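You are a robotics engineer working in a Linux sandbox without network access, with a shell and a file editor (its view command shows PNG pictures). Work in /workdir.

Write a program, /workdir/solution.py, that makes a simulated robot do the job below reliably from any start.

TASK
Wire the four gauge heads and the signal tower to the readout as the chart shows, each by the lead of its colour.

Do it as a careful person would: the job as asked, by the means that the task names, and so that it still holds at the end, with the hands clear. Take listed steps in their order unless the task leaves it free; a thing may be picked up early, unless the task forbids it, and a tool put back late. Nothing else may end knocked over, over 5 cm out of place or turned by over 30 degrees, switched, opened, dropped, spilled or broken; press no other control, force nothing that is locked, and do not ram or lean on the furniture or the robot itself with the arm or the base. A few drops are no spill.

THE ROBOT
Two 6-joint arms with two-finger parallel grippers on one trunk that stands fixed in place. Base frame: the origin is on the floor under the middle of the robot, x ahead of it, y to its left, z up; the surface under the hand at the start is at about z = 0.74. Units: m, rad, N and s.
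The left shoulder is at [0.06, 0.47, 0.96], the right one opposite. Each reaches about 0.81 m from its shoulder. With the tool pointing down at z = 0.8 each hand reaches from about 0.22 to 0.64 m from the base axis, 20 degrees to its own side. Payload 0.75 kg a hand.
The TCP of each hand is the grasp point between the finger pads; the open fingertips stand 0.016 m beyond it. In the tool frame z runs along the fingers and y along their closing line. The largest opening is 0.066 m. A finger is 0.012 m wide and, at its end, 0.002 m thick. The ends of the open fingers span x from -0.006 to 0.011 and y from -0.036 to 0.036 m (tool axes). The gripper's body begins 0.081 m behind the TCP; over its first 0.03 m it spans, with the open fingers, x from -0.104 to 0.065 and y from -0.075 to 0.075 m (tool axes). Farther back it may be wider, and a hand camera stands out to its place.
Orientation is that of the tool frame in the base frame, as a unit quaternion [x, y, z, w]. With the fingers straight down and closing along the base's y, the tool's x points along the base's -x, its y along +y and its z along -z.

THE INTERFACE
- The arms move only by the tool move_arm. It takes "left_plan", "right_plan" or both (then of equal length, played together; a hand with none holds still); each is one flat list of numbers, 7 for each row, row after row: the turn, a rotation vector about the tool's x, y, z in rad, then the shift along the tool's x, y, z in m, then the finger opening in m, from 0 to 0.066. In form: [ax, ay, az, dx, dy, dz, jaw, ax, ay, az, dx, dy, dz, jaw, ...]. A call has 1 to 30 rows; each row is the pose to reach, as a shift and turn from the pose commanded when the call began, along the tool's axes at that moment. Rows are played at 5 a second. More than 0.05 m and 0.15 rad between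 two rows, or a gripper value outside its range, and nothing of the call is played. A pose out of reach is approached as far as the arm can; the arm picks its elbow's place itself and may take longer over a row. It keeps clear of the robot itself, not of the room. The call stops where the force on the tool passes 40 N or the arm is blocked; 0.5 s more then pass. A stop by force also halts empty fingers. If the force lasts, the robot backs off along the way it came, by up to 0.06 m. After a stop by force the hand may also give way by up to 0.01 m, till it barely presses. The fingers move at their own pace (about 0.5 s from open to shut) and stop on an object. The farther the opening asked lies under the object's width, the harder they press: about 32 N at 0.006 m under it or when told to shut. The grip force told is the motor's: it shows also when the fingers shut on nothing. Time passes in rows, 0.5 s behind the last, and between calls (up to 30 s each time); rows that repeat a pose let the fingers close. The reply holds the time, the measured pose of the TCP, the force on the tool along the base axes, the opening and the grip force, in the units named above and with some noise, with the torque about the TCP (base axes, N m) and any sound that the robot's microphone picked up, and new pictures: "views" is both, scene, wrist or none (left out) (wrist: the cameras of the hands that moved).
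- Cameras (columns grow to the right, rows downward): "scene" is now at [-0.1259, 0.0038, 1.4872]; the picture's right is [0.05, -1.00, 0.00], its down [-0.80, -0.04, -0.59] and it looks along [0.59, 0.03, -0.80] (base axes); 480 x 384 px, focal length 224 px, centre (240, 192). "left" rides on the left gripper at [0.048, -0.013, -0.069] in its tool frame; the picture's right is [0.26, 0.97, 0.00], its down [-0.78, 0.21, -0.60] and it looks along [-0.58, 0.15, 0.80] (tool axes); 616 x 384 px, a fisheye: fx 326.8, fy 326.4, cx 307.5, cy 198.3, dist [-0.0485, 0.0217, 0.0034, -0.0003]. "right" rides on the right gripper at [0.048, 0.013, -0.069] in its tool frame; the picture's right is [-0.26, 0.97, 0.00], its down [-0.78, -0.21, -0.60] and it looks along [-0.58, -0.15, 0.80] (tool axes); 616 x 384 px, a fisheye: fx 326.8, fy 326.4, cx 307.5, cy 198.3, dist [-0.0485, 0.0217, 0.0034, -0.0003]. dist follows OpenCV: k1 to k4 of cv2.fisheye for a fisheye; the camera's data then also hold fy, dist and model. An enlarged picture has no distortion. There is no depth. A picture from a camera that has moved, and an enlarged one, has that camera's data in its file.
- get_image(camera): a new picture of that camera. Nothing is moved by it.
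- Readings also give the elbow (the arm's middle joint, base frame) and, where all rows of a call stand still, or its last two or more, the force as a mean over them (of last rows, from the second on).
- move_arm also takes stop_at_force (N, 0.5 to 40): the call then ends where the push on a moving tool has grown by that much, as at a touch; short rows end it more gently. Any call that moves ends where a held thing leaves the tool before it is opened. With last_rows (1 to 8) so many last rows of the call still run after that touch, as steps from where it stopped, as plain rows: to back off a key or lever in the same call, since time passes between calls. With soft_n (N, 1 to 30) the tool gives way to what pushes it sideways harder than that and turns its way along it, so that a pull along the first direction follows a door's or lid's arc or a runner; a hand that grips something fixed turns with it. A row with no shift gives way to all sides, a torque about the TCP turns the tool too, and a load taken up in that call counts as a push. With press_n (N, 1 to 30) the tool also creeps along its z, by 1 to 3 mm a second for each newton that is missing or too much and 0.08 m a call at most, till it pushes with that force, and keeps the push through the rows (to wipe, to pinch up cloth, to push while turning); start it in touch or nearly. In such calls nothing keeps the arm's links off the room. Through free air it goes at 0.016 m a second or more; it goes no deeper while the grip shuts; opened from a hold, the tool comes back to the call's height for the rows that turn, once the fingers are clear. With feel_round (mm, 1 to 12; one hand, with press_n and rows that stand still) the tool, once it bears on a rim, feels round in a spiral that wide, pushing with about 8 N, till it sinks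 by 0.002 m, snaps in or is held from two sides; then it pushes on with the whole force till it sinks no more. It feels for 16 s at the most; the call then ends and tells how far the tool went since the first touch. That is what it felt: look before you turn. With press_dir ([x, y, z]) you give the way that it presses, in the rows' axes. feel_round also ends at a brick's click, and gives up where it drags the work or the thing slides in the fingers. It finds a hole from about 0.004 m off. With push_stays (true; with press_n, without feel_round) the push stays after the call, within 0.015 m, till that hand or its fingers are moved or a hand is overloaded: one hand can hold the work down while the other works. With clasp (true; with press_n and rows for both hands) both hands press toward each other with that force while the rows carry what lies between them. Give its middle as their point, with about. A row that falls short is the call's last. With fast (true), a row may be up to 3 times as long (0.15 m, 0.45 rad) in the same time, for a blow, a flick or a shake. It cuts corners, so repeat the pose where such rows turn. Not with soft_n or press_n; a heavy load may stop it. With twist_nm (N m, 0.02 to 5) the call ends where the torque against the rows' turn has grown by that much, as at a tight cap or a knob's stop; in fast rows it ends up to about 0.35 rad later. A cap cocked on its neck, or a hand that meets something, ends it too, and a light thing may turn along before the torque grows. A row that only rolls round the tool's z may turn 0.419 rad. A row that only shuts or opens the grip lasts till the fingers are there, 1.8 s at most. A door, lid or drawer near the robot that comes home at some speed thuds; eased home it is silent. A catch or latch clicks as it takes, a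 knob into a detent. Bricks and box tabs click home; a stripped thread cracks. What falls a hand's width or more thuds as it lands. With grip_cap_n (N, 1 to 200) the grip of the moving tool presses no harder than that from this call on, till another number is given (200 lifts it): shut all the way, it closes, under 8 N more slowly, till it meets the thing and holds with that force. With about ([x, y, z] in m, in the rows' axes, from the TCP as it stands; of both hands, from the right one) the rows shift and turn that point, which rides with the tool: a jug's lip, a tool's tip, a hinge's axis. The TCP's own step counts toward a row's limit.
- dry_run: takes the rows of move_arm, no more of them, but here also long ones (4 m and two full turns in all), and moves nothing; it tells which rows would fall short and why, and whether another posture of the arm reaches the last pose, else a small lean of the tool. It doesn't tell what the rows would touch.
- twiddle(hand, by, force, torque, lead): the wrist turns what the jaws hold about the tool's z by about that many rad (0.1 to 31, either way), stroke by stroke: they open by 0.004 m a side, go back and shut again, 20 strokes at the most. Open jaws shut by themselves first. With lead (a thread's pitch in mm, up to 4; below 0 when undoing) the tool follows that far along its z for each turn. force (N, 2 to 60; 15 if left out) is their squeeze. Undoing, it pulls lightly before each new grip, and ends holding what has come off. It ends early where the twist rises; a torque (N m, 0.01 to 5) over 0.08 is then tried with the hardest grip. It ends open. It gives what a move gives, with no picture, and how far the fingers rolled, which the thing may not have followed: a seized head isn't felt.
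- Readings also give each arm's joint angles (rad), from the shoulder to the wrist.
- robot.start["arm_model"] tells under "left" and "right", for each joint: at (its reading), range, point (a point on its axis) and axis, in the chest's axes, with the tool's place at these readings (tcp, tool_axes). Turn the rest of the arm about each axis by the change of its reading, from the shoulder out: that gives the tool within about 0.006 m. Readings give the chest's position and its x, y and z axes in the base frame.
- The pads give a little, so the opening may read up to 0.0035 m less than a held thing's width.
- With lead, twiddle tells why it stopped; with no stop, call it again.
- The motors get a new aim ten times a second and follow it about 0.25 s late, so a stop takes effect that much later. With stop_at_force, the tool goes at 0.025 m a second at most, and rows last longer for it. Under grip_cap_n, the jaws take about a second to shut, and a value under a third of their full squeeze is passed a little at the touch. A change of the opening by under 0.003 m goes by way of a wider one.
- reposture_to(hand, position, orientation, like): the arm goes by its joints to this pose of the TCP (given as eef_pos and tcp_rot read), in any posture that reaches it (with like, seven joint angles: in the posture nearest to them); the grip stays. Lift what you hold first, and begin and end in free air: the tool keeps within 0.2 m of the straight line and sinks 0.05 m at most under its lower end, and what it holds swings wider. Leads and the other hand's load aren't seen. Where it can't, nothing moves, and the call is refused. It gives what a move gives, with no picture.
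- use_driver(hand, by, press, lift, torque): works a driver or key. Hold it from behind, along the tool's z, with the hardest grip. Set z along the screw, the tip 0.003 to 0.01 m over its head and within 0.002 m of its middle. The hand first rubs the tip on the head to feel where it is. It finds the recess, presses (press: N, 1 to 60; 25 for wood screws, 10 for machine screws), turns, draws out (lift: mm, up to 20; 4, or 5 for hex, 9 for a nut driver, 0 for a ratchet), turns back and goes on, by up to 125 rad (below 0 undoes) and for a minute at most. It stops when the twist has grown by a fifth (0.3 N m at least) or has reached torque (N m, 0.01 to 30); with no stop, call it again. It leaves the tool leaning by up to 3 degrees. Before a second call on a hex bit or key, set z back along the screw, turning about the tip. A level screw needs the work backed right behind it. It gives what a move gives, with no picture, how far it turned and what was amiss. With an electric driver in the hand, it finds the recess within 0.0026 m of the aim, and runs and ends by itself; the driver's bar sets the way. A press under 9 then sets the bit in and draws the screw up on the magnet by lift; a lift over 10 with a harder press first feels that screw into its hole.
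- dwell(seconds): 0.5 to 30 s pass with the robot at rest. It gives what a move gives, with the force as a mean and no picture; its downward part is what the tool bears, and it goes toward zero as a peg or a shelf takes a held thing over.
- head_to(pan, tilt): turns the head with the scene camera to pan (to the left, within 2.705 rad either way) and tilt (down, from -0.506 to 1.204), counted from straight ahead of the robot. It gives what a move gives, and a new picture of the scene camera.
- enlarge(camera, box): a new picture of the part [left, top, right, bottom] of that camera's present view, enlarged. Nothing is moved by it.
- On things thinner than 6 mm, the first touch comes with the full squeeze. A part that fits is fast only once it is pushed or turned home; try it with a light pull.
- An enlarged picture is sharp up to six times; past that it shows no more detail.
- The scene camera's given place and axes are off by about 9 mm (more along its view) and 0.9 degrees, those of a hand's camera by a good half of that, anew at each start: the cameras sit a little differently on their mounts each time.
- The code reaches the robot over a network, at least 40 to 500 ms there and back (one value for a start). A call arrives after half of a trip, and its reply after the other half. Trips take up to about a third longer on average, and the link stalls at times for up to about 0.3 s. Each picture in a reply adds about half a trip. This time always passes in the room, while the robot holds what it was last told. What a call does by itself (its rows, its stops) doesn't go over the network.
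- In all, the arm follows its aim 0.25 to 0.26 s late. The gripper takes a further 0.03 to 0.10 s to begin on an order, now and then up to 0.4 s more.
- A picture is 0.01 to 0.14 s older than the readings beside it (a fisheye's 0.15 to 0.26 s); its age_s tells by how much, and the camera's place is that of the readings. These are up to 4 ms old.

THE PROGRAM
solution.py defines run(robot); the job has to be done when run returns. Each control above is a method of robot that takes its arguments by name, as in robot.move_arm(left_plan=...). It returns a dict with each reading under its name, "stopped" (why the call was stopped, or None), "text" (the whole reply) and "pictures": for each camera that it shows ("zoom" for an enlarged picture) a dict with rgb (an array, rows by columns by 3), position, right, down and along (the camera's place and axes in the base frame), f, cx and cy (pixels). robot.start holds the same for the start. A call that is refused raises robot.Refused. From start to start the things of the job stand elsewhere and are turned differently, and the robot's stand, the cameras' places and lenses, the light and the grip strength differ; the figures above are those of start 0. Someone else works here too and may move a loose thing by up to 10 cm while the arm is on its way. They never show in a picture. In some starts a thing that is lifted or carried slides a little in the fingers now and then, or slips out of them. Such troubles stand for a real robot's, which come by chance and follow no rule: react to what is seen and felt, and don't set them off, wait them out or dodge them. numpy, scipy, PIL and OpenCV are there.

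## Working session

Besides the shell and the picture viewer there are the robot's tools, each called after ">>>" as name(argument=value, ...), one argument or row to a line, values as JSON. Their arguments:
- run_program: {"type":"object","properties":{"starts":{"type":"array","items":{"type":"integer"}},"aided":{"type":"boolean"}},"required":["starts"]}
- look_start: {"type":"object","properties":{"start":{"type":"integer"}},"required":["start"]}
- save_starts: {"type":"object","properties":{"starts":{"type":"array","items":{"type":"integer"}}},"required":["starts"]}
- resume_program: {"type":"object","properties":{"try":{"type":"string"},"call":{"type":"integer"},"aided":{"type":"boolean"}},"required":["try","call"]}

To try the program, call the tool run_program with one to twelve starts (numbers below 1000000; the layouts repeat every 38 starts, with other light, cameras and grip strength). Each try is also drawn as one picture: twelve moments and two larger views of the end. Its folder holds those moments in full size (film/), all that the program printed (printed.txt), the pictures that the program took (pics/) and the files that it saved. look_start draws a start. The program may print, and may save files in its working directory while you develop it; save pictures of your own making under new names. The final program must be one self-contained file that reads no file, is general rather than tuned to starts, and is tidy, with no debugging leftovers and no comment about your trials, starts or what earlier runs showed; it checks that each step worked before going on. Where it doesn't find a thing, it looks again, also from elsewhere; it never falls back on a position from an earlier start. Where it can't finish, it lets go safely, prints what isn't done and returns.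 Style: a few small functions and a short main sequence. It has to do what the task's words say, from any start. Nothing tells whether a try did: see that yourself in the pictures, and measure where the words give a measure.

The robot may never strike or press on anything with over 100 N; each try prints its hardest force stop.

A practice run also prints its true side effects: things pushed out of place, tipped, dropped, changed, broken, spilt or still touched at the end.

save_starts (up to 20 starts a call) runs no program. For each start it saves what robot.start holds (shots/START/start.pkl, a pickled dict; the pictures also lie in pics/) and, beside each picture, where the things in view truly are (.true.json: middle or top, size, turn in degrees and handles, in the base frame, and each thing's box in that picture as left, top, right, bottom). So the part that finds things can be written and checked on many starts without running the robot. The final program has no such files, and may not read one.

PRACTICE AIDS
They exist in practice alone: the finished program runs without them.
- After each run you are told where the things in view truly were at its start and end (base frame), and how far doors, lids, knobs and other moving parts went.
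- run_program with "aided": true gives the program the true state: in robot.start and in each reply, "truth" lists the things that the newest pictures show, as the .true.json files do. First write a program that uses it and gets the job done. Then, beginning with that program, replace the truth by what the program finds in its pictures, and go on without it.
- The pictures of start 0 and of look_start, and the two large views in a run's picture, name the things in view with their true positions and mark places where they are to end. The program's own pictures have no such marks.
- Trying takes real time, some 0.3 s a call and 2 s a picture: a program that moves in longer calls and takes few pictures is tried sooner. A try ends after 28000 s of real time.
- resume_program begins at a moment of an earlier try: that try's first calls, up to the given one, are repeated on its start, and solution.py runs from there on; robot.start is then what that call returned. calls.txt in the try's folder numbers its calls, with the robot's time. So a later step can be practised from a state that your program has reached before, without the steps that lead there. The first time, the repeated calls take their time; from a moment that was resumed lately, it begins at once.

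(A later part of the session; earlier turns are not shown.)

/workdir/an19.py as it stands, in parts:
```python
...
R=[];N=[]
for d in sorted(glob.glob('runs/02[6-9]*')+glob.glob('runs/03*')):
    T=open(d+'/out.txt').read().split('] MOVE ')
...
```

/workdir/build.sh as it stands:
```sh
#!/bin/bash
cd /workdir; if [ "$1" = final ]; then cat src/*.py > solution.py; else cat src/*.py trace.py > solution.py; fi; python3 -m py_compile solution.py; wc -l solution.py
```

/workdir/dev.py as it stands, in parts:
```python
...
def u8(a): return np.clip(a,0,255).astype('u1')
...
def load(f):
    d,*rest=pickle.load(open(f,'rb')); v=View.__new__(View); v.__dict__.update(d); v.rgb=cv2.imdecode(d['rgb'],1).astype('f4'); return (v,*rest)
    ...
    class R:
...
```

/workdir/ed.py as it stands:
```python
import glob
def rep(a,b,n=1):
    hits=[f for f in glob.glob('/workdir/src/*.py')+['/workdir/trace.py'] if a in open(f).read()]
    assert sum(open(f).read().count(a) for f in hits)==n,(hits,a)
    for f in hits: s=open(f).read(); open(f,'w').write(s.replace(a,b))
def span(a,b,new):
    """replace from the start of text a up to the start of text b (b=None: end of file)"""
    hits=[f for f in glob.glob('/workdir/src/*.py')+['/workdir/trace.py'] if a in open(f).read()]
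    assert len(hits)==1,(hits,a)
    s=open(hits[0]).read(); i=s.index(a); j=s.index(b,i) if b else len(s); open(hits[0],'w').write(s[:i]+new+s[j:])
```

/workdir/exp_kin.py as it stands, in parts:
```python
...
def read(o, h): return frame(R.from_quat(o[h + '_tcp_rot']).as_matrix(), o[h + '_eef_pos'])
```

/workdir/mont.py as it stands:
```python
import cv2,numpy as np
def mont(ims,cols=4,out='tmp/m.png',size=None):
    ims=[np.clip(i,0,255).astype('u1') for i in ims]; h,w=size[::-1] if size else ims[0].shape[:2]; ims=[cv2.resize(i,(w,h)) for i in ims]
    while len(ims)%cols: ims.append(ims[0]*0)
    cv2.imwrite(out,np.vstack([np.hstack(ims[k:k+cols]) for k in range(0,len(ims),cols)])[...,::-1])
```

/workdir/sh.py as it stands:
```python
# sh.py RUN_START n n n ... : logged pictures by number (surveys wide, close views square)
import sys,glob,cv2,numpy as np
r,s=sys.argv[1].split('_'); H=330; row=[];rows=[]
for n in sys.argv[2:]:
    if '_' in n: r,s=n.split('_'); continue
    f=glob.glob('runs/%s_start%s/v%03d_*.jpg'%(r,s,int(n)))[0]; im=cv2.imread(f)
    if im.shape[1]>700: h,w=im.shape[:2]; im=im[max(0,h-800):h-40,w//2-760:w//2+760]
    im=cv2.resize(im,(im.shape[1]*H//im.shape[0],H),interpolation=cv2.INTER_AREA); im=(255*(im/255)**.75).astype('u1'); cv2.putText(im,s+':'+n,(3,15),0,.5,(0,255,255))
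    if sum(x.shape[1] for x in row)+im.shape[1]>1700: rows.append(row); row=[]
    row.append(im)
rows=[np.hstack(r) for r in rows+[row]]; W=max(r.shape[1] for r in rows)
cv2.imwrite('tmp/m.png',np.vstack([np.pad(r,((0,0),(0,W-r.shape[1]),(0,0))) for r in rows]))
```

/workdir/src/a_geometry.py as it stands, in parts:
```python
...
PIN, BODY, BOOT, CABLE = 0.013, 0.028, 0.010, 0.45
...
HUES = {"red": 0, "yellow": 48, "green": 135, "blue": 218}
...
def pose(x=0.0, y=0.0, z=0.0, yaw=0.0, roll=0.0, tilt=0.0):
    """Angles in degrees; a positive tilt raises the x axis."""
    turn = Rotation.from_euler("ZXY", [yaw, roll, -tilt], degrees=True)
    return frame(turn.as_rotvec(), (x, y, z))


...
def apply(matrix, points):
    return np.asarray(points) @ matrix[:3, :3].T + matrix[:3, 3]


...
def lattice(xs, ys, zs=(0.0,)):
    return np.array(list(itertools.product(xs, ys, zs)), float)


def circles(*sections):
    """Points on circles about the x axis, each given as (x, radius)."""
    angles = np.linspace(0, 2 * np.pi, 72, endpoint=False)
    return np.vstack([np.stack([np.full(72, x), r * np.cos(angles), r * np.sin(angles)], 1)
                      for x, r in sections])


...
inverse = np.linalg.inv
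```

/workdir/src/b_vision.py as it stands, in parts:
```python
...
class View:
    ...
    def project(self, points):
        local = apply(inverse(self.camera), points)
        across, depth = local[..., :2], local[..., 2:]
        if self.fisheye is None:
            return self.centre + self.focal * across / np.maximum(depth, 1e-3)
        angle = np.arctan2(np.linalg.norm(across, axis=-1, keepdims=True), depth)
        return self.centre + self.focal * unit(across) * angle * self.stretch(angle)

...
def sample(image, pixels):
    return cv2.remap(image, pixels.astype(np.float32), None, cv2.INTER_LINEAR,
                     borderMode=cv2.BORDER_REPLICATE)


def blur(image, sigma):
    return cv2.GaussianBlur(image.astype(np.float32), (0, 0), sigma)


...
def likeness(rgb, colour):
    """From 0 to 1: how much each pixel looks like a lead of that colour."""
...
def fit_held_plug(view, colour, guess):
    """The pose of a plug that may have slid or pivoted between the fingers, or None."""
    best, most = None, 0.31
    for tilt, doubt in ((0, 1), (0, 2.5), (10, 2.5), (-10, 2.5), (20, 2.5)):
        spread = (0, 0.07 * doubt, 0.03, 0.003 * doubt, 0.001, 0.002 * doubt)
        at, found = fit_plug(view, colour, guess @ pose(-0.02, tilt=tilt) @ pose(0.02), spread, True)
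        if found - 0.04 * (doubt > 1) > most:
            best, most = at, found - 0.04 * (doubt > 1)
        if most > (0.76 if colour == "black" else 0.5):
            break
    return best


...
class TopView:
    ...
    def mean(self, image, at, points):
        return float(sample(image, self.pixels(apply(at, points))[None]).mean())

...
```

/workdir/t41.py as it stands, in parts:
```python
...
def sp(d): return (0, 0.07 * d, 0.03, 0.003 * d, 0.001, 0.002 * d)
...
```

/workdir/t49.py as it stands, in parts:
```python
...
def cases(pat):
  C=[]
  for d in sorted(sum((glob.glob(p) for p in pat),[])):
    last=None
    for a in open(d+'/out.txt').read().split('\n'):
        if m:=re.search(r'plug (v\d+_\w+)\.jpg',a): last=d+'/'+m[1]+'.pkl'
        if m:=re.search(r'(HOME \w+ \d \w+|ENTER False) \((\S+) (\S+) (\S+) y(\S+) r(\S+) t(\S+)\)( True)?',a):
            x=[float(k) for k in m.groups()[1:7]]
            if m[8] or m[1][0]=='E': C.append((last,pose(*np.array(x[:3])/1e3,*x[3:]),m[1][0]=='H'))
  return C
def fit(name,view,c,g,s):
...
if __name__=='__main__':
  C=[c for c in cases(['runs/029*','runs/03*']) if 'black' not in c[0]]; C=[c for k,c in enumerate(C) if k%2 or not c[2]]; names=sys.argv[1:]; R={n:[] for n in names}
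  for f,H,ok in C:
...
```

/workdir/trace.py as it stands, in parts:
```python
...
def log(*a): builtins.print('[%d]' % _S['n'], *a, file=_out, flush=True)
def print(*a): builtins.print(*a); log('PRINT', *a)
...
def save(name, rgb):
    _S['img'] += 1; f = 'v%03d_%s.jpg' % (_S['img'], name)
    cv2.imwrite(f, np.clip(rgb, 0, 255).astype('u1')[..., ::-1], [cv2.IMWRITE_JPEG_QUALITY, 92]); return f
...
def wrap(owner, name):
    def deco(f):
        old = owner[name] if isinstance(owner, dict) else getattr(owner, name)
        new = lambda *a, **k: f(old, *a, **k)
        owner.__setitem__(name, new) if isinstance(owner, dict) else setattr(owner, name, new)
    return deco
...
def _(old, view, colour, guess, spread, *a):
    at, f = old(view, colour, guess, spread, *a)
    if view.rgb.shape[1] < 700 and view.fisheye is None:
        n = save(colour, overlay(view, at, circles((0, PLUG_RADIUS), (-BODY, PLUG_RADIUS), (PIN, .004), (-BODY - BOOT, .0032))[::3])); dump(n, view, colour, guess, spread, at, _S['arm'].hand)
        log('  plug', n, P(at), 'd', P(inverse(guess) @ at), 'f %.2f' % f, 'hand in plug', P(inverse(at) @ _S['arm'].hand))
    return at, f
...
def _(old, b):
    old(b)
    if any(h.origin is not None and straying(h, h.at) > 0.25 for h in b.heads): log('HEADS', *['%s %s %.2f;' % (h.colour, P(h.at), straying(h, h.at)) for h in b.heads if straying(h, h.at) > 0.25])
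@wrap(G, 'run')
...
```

```bash
cd /workdir && cat > t50.py <<'EOF'
from t49 import *
ims=[]
for f in '029_start35/v053_red 029_start35/v061_red 029_start64/v076_red 030_start32/v118_blue 030_start32/v133_blue 031_start59/v070_yellow 031_start72/v096_red 031_start72/v106_red 032_start43/v071_green 032_start43/v076_green'.split():
    v,c,g,s,at,hand=load('runs/'+f+'.pkl'); im=u8(255*(v.rgb/255)**.7).copy(); print(f)
    for n,col in (('old',(255,0,255)),('hp',(0,255,255)),('soft',(255,255,0))):
        out=[fit(n,v,c,g@pose(-.02,tilt=t)@pose(.02),sp(d)) for t,d in ((0,1),(0,2.5),(10,2.5),(-10,2.5),(20,2.5))]
        print('  ',n,*['%.1f/%.2f'%(apply(inverse(at)@a,(PIN,0,0))[2]*1e3,fo) for a,fo in out]); a=max(out,key=lambda o:o[1])[0]
        for p in v.project(apply(a,circles((PIN,.004))[::3])): cv2.circle(im,tuple(int(x) for x in p),1,col,-1)
    ims.append(im)
mont(ims,5,size=(340,340))
EOF
python3 t50.py
```

```text
029_start35/v053_red
   old 0.0/0.60 0.2/0.61 0.1/0.60 0.0/0.58 0.1/0.62
   hp -2.0/0.83 -4.5/0.74 -2.0/0.84 -4.5/0.74 2.2/0.71
   soft 0.1/0.51 0.1/0.51 0.0/0.51 -0.1/0.54 0.3/0.52
029_start35/v061_red
   old -0.1/0.62 -0.0/0.61 -0.1/0.62 -0.1/0.61 0.2/0.61
   hp -2.1/0.84 -4.7/0.75 4.6/0.69 -4.8/0.75 4.7/0.72
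   soft 0.0/0.51 0.1/0.52 0.1/0.52 0.2/0.49 0.2/0.51
029_start64/v076_red
   old 0.1/0.69 3.5/0.71 4.2/0.70 4.1/0.71 4.4/0.70
   hp 3.8/0.81 3.8/0.81 3.4/0.79 2.8/0.79 4.1/0.80
   soft 3.7/0.67 4.0/0.67 3.2/0.66 3.3/0.67 3.7/0.69
030_start32/v118_blue
   old -0.1/0.61 0.0/0.60 -0.1/0.61 -5.9/0.67 -0.0/0.62
   hp -4.8/0.81 -4.9/0.82 -4.9/0.81 -9.2/0.75 5.8/0.64
   soft -0.1/0.58 -0.0/0.58 -0.0/0.58 -5.7/0.67 0.0/0.60
030_start32/v133_blue
   old 0.0/0.65 0.0/0.64 0.3/0.65 0.0/0.62 2.8/0.58
   hp 0.1/0.75 -2.9/0.82 0.0/0.76 -8.9/0.75 3.3/0.75
   soft -0.0/0.60 0.0/0.59 0.1/0.60 -0.1/0.61 0.6/0.60
031_start59/v070_yellow
   old -0.4/0.60 6.9/0.80 6.9/0.80 6.9/0.80 6.9/0.80
   hp 2.8/0.69 2.2/0.68 6.8/0.81 6.7/0.81 6.8/0.82
   soft 1.5/0.56 7.2/0.68 7.2/0.69 7.2/0.68 7.2/0.69
031_start72/v096_red
   old -0.0/0.71 -0.0/0.70 0.1/0.71 3.4/0.62 3.5/0.62
   hp -2.9/0.74 -3.2/0.74 -3.1/0.73 -3.2/0.74 0.4/0.83
   soft 0.2/0.67 0.2/0.66 3.6/0.59 3.4/0.60 3.7/0.58
031_start72/v106_red
   old 0.0/0.75 0.0/0.76 0.1/0.74 0.1/0.74 5.3/0.63
   hp -1.0/0.79 -1.7/0.80 -1.8/0.78 -1.8/0.78 -1.6/0.78
   soft 0.3/0.69 0.3/0.67 0.3/0.68 0.3/0.67 6.3/0.65
032_start43/v071_green
   old -1.0/0.69 7.2/0.76 7.2/0.77 7.2/0.79 7.3/0.79
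   hp 1.2/0.74 7.5/0.91 7.5/0.91 1.6/0.70 7.5/0.90
   soft 7.3/0.83 7.4/0.83 7.4/0.83 7.4/0.82 7.4/0.84
032_start43/v076_green
   old -1.9/0.67 5.7/0.78 5.7/0.77 5.7/0.77 5.7/0.77
   hp -0.1/0.75 6.0/0.86 6.0/0.86 6.0/0.87 6.0/0.84
   soft 5.8/0.81 5.9/0.81 5.9/0.81 5.9/0.81 5.9/0.82
```

View /workdir/tmp/m.png

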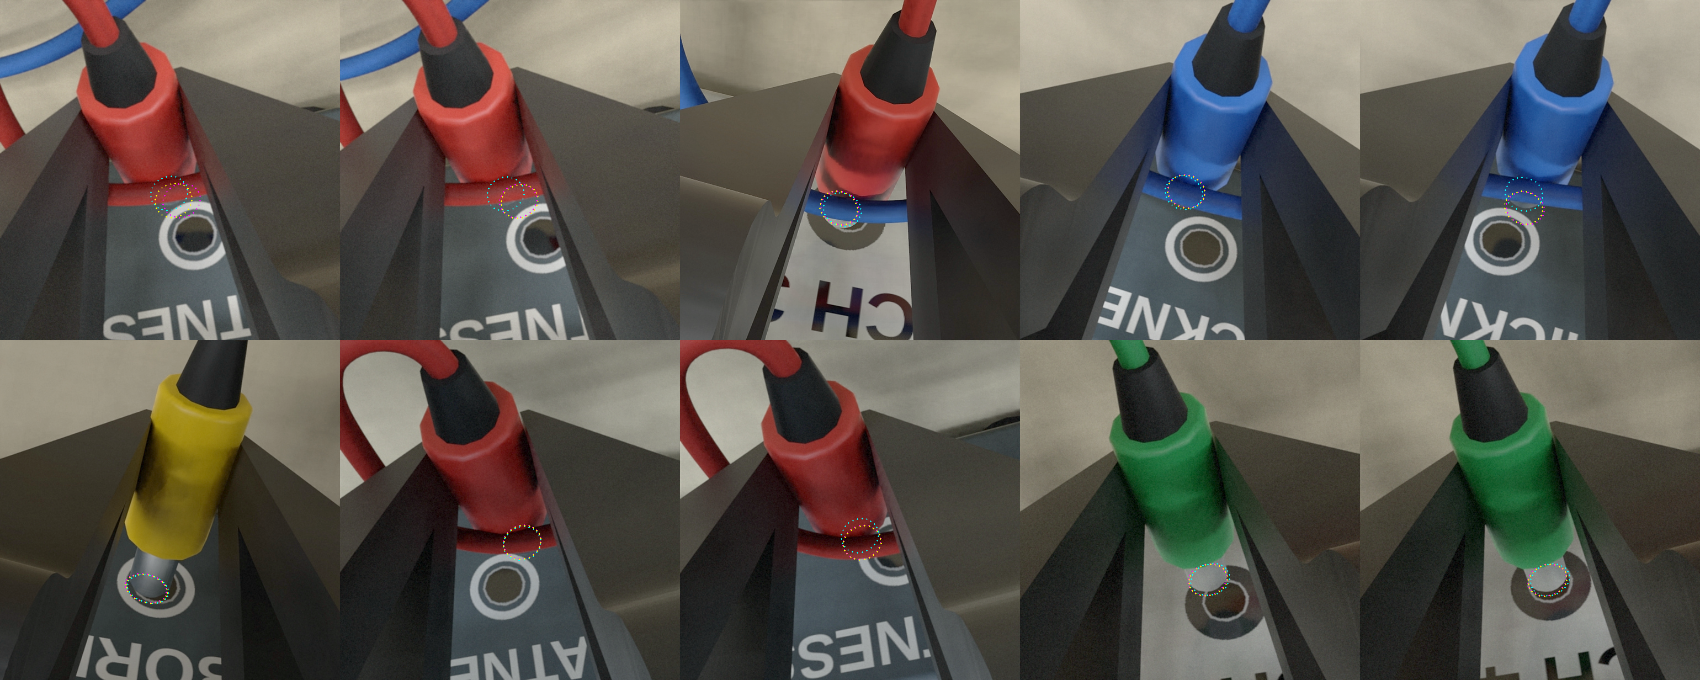

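```bash
cd /workdir && ls runs/029_start35/v04[5-9]*jpg runs/030_start32/v11[0-4]*jpg runs/031_start72/v0{88,89,90,91,92}*jpg runs/029_start64/v0{69,70,71,72,73}*jpg | tr '\n' ' '; python3 sh.py 029_35 46 48 49 50 030_32 111 113 114 115 031_72 89 91 92 93
```

```text
runs/029_start35/v045_red.jpg runs/029_start35/v046_red.jpg runs/029_start35/v047_survey.jpg runs/029_start35/v048_red.jpg runs/029_start35/v049_red.jpg runs/029_start64/v069_ring.jpg runs/029_start64/v070_survey.jpg runs/029_start64/v071_red.jpg runs/029_start64/v072_red.jpg runs/029_start64/v073_red.jpg runs/030_start32/v110_ring.jpg runs/030_start32/v111_survey.jpg runs/030_start32/v112_blue.jpg runs/030_start32/v113_blue.jpg runs/030_start32/v114_blue.jpg runs/031_start72/v088_red.jpg runs/031_start72/v089_survey.jpg runs/031_start72/v090_red.jpg runs/031_start72/v091_red.jpg runs/031_start72/v092_red.jpg 
```

View /workdir/tmp/m.png

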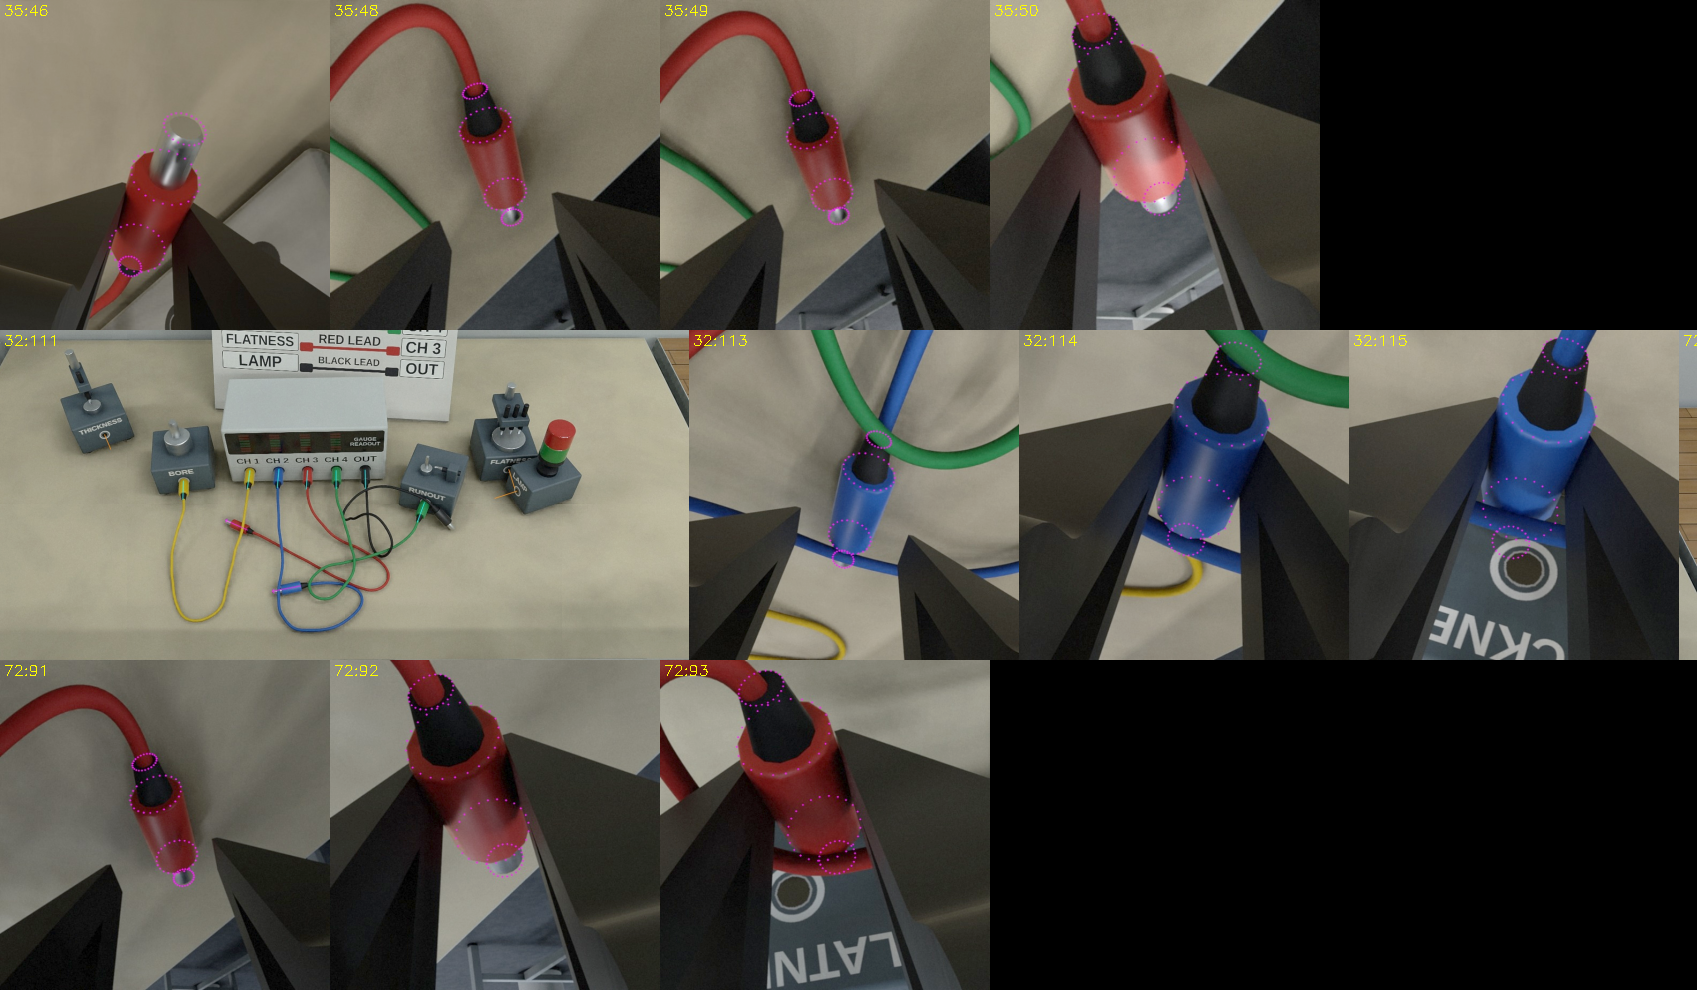

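```bash
cd /workdir && cat > t51.py <<'EOF'
from dev import *
import re
pts=lattice(np.linspace(.002,.012,11),np.linspace(-.004,.004,5),(.0085,)); R=[]
for d in sorted(glob.glob('runs/02[6-9]*')+glob.glob('runs/03*')):
    L=open(d+'/out.txt').read().split('\n')
    for a,b in zip(L,L[1:]):
        m=re.search(r'plug (v\d+_\w+)',a)
        if m and ' ring' in b:
            v,c,g,s,at,hand=load(d+'/'+m[1]+'.pkl'); rgb=sample(v.rgb,v.project(apply(at,pts))[None])
            R.append((max(likeness(rgb,k).mean() for k in HUES),d,m[1]))
R.sort(reverse=True); x=np.array([r[0] for r in R]); print(len(x),[(t,int((x>t).sum())) for t in (.05,.1,.15,.2,.3,.4,.5,.7)])
seen=set(); ims=[]
for s,d,n in R:
    if s<.12 or (d,n[5:]) in seen: continue
    seen.add((d,n[5:])); im=cv2.imread(d+'/'+n+'.jpg')[...,::-1].copy(); cv2.putText(im,'%s %s %.2f'%(d[5:],n[:4],s),(3,20),0,.7,(255,255,0),2); ims.append(im)
print(len(ims)); mont(ims[:21],7,size=(240,240))
EOF
python3 t51.py
```

```text
1397 [(0.05, 126), (0.1, 94), (0.15, 63), (0.2, 49), (0.3, 22), (0.4, 12), (0.5, 9), (0.7, 2)]
42
```

View /workdir/tmp/m.png

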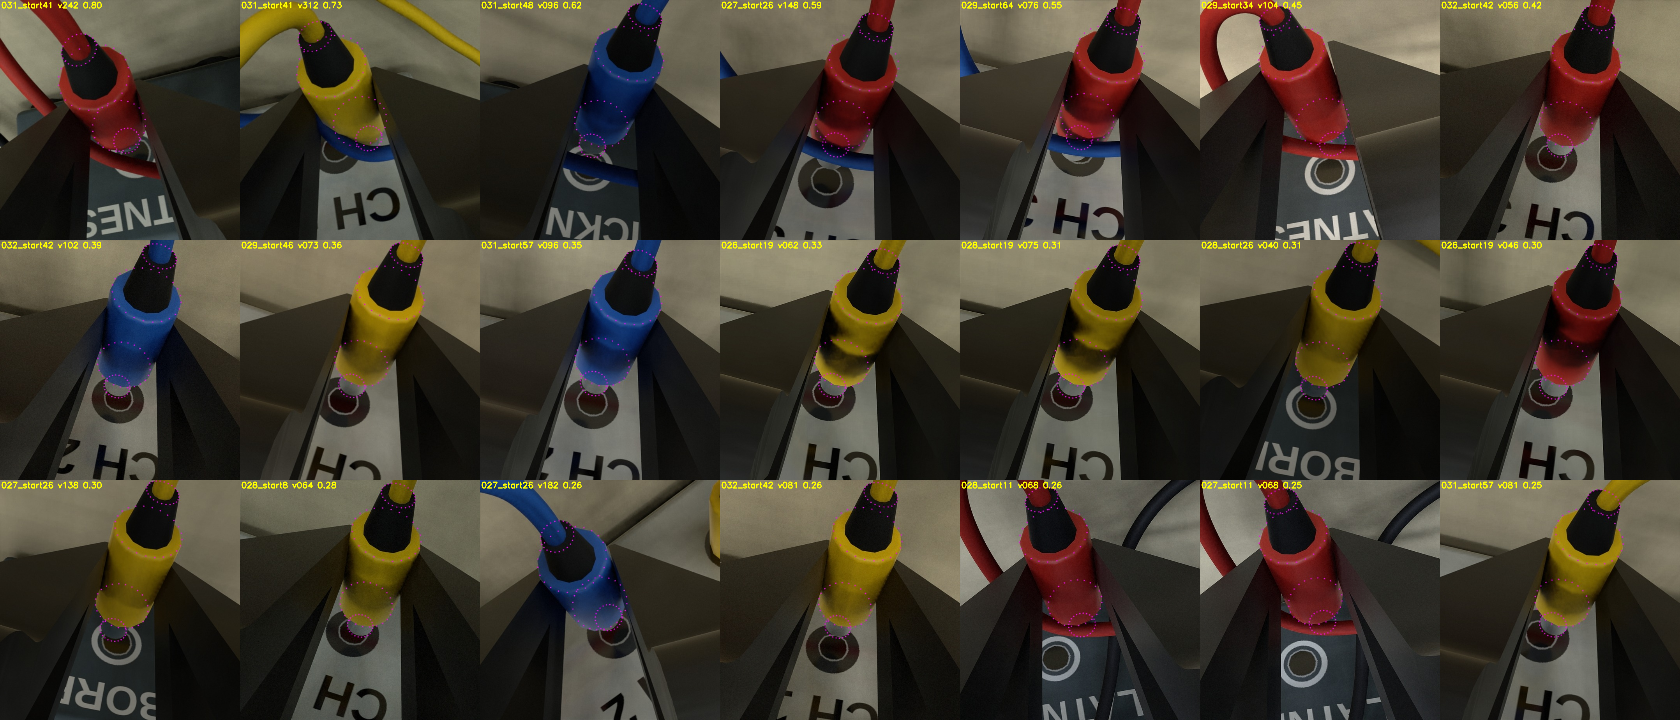

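```bash
cd /workdir && cat > t51.py <<'EOF'
from dev import *
import re
def cov(v,at):
    pts=lattice(np.linspace(.001,.013,13),(-.0075,-.0055,-.002,.002,.0055,.0075),(.007,)); rgb=sample(blur(v.rgb,1.5),v.project(apply(at,pts)).reshape(13,-1,2))
    return max(np.sort(likeness(rgb,k).max(0))[1] for k in HUES)
R=[]
for d in sorted(glob.glob('runs/02[6-9]*')+glob.glob('runs/03*')):
  for T in open(d+'/out.txt').read().split('] MOVE ')[1:]:
    T=T.split('SURVEY')[0]; L=T.split('\n'); x=[]
    for a,b in zip(L,L[1:]):
        m=re.search(r'plug (v\d+_\w+)',a)
        if m and ' ring' in b:
            v,c,g,s,at,hand=load(d+'/'+m[1]+'.pkl'); x.append((cov(v,at),m[1]))
    if x and max(x)[0]>.08:
        R.append((*max(x),d)); w=L[0].split(); print(d[5:],max(x)[1],np.round([a for a,_ in x],1),w[0],w[5],'miss',T.count('ENTER False'),re.findall(r'again: (.*)',T),re.findall(r'HOME.*?\((\S+).*(True \d|False \d)',T))
ims=[]
for s,n,d in sorted(R):
    im=cv2.imread(d+'/'+n+'.jpg')[...,::-1].copy(); cv2.putText(im,'%s %s %.2f'%(d[5:],n[:4],s),(3,20),0,.7,(255,255,0),2); ims.append(im)
print(len(ims)); mont(ims[:7],7,size=(240,240))
EOF
python3 t51.py
```

```text
027_start11 v070_red [1. 1.] right y143.2 miss 0 [] [('-0.0', 'True 3')]
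027_start26 v152_red [1. 1. 1. 1.] left y72.4 miss 1 [] [('0.1', 'True 1')]
028_start11 v070_red [1. 1.] right y130.8 miss 0 [] [('1.1', 'True 4')]
029_start34 v106_red [1. 1.] right y157.6 miss 0 [] [('-1.2', 'True 1')]
029_start64 v080_red [1. 1. 1. 1.] left y72.4 miss 1 [] [('0.4', 'True 1')]
031_start48 v096_blue [0. 1.] left y128.6 miss 0 [] [('0.4', 'True 3')]
031_start57 v096_blue [0.1 0. ] left y83.6 miss 0 [] [('-0.1', 'True 1')]
031_start59 v067_yellow [1. 0.] left y-77.4 miss 1 ['the yellow plug cannot be pushed in as it is held.'] []
031_start72 v111_red [1. 1. 1. 1. 1. 1. 1. 1.] right y128.8 miss 3 [] [('-1.1', 'True 1')]
032_start42 v081_yellow [0.  0.3] left y-113.7 miss 0 ['test.'] []
032_start42 v102_blue [0.4 0. ] left y110.2 miss 0 [] [('-0.6', 'True 2')]
11
```

View /workdir/tmp/m.png

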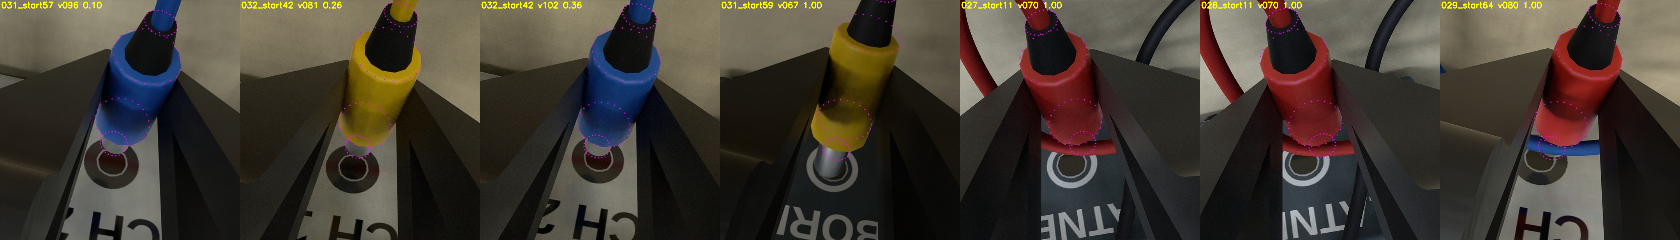

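```bash
cd /workdir && cat > tmp/e.py <<'EOF'
from ed import *
rep('if most > (0.76 if colour == "black" else 0.5):','if most > 0.75:')
rep('''    if view.rgb.shape[1] < 700 and view.fisheye is None:
        n = save(colour,''','''    if a: _S['tries'].append((at, f, guess, spread))
    else: note_fit(view, colour, guess, spread, at, f)
    return at, f
@wrap(G, 'fit_held_plug')
def _(old, view, colour, guess):
    T = _S['tries'] = []; r = old(view, colour, guess)
    at, f, _, _ = next((t for t in T if t[0] is r), T[0]); note_fit(view, colour, guess, T[0][3], at, f)
    if r is not T[0][0]: log('  refit', *['%.2f' % t[1] for t in T])
    return r
def note_fit(view, colour, guess, spread, at, f):
    if view.rgb.shape[1] < 700 and view.fisheye is None:
        n = save(colour,''')
EOF
PYTHONPATH=. python3 tmp/e.py; ./build.sh; python3 mock.py runs/015_start4 30 | tail -1;  grep "CRASH\|Trace" tmp/mock/out.txt | cut -c1-170; rm -rf src_033; cp -r src src_033
```

```text
1948 solution.py
38 198
```

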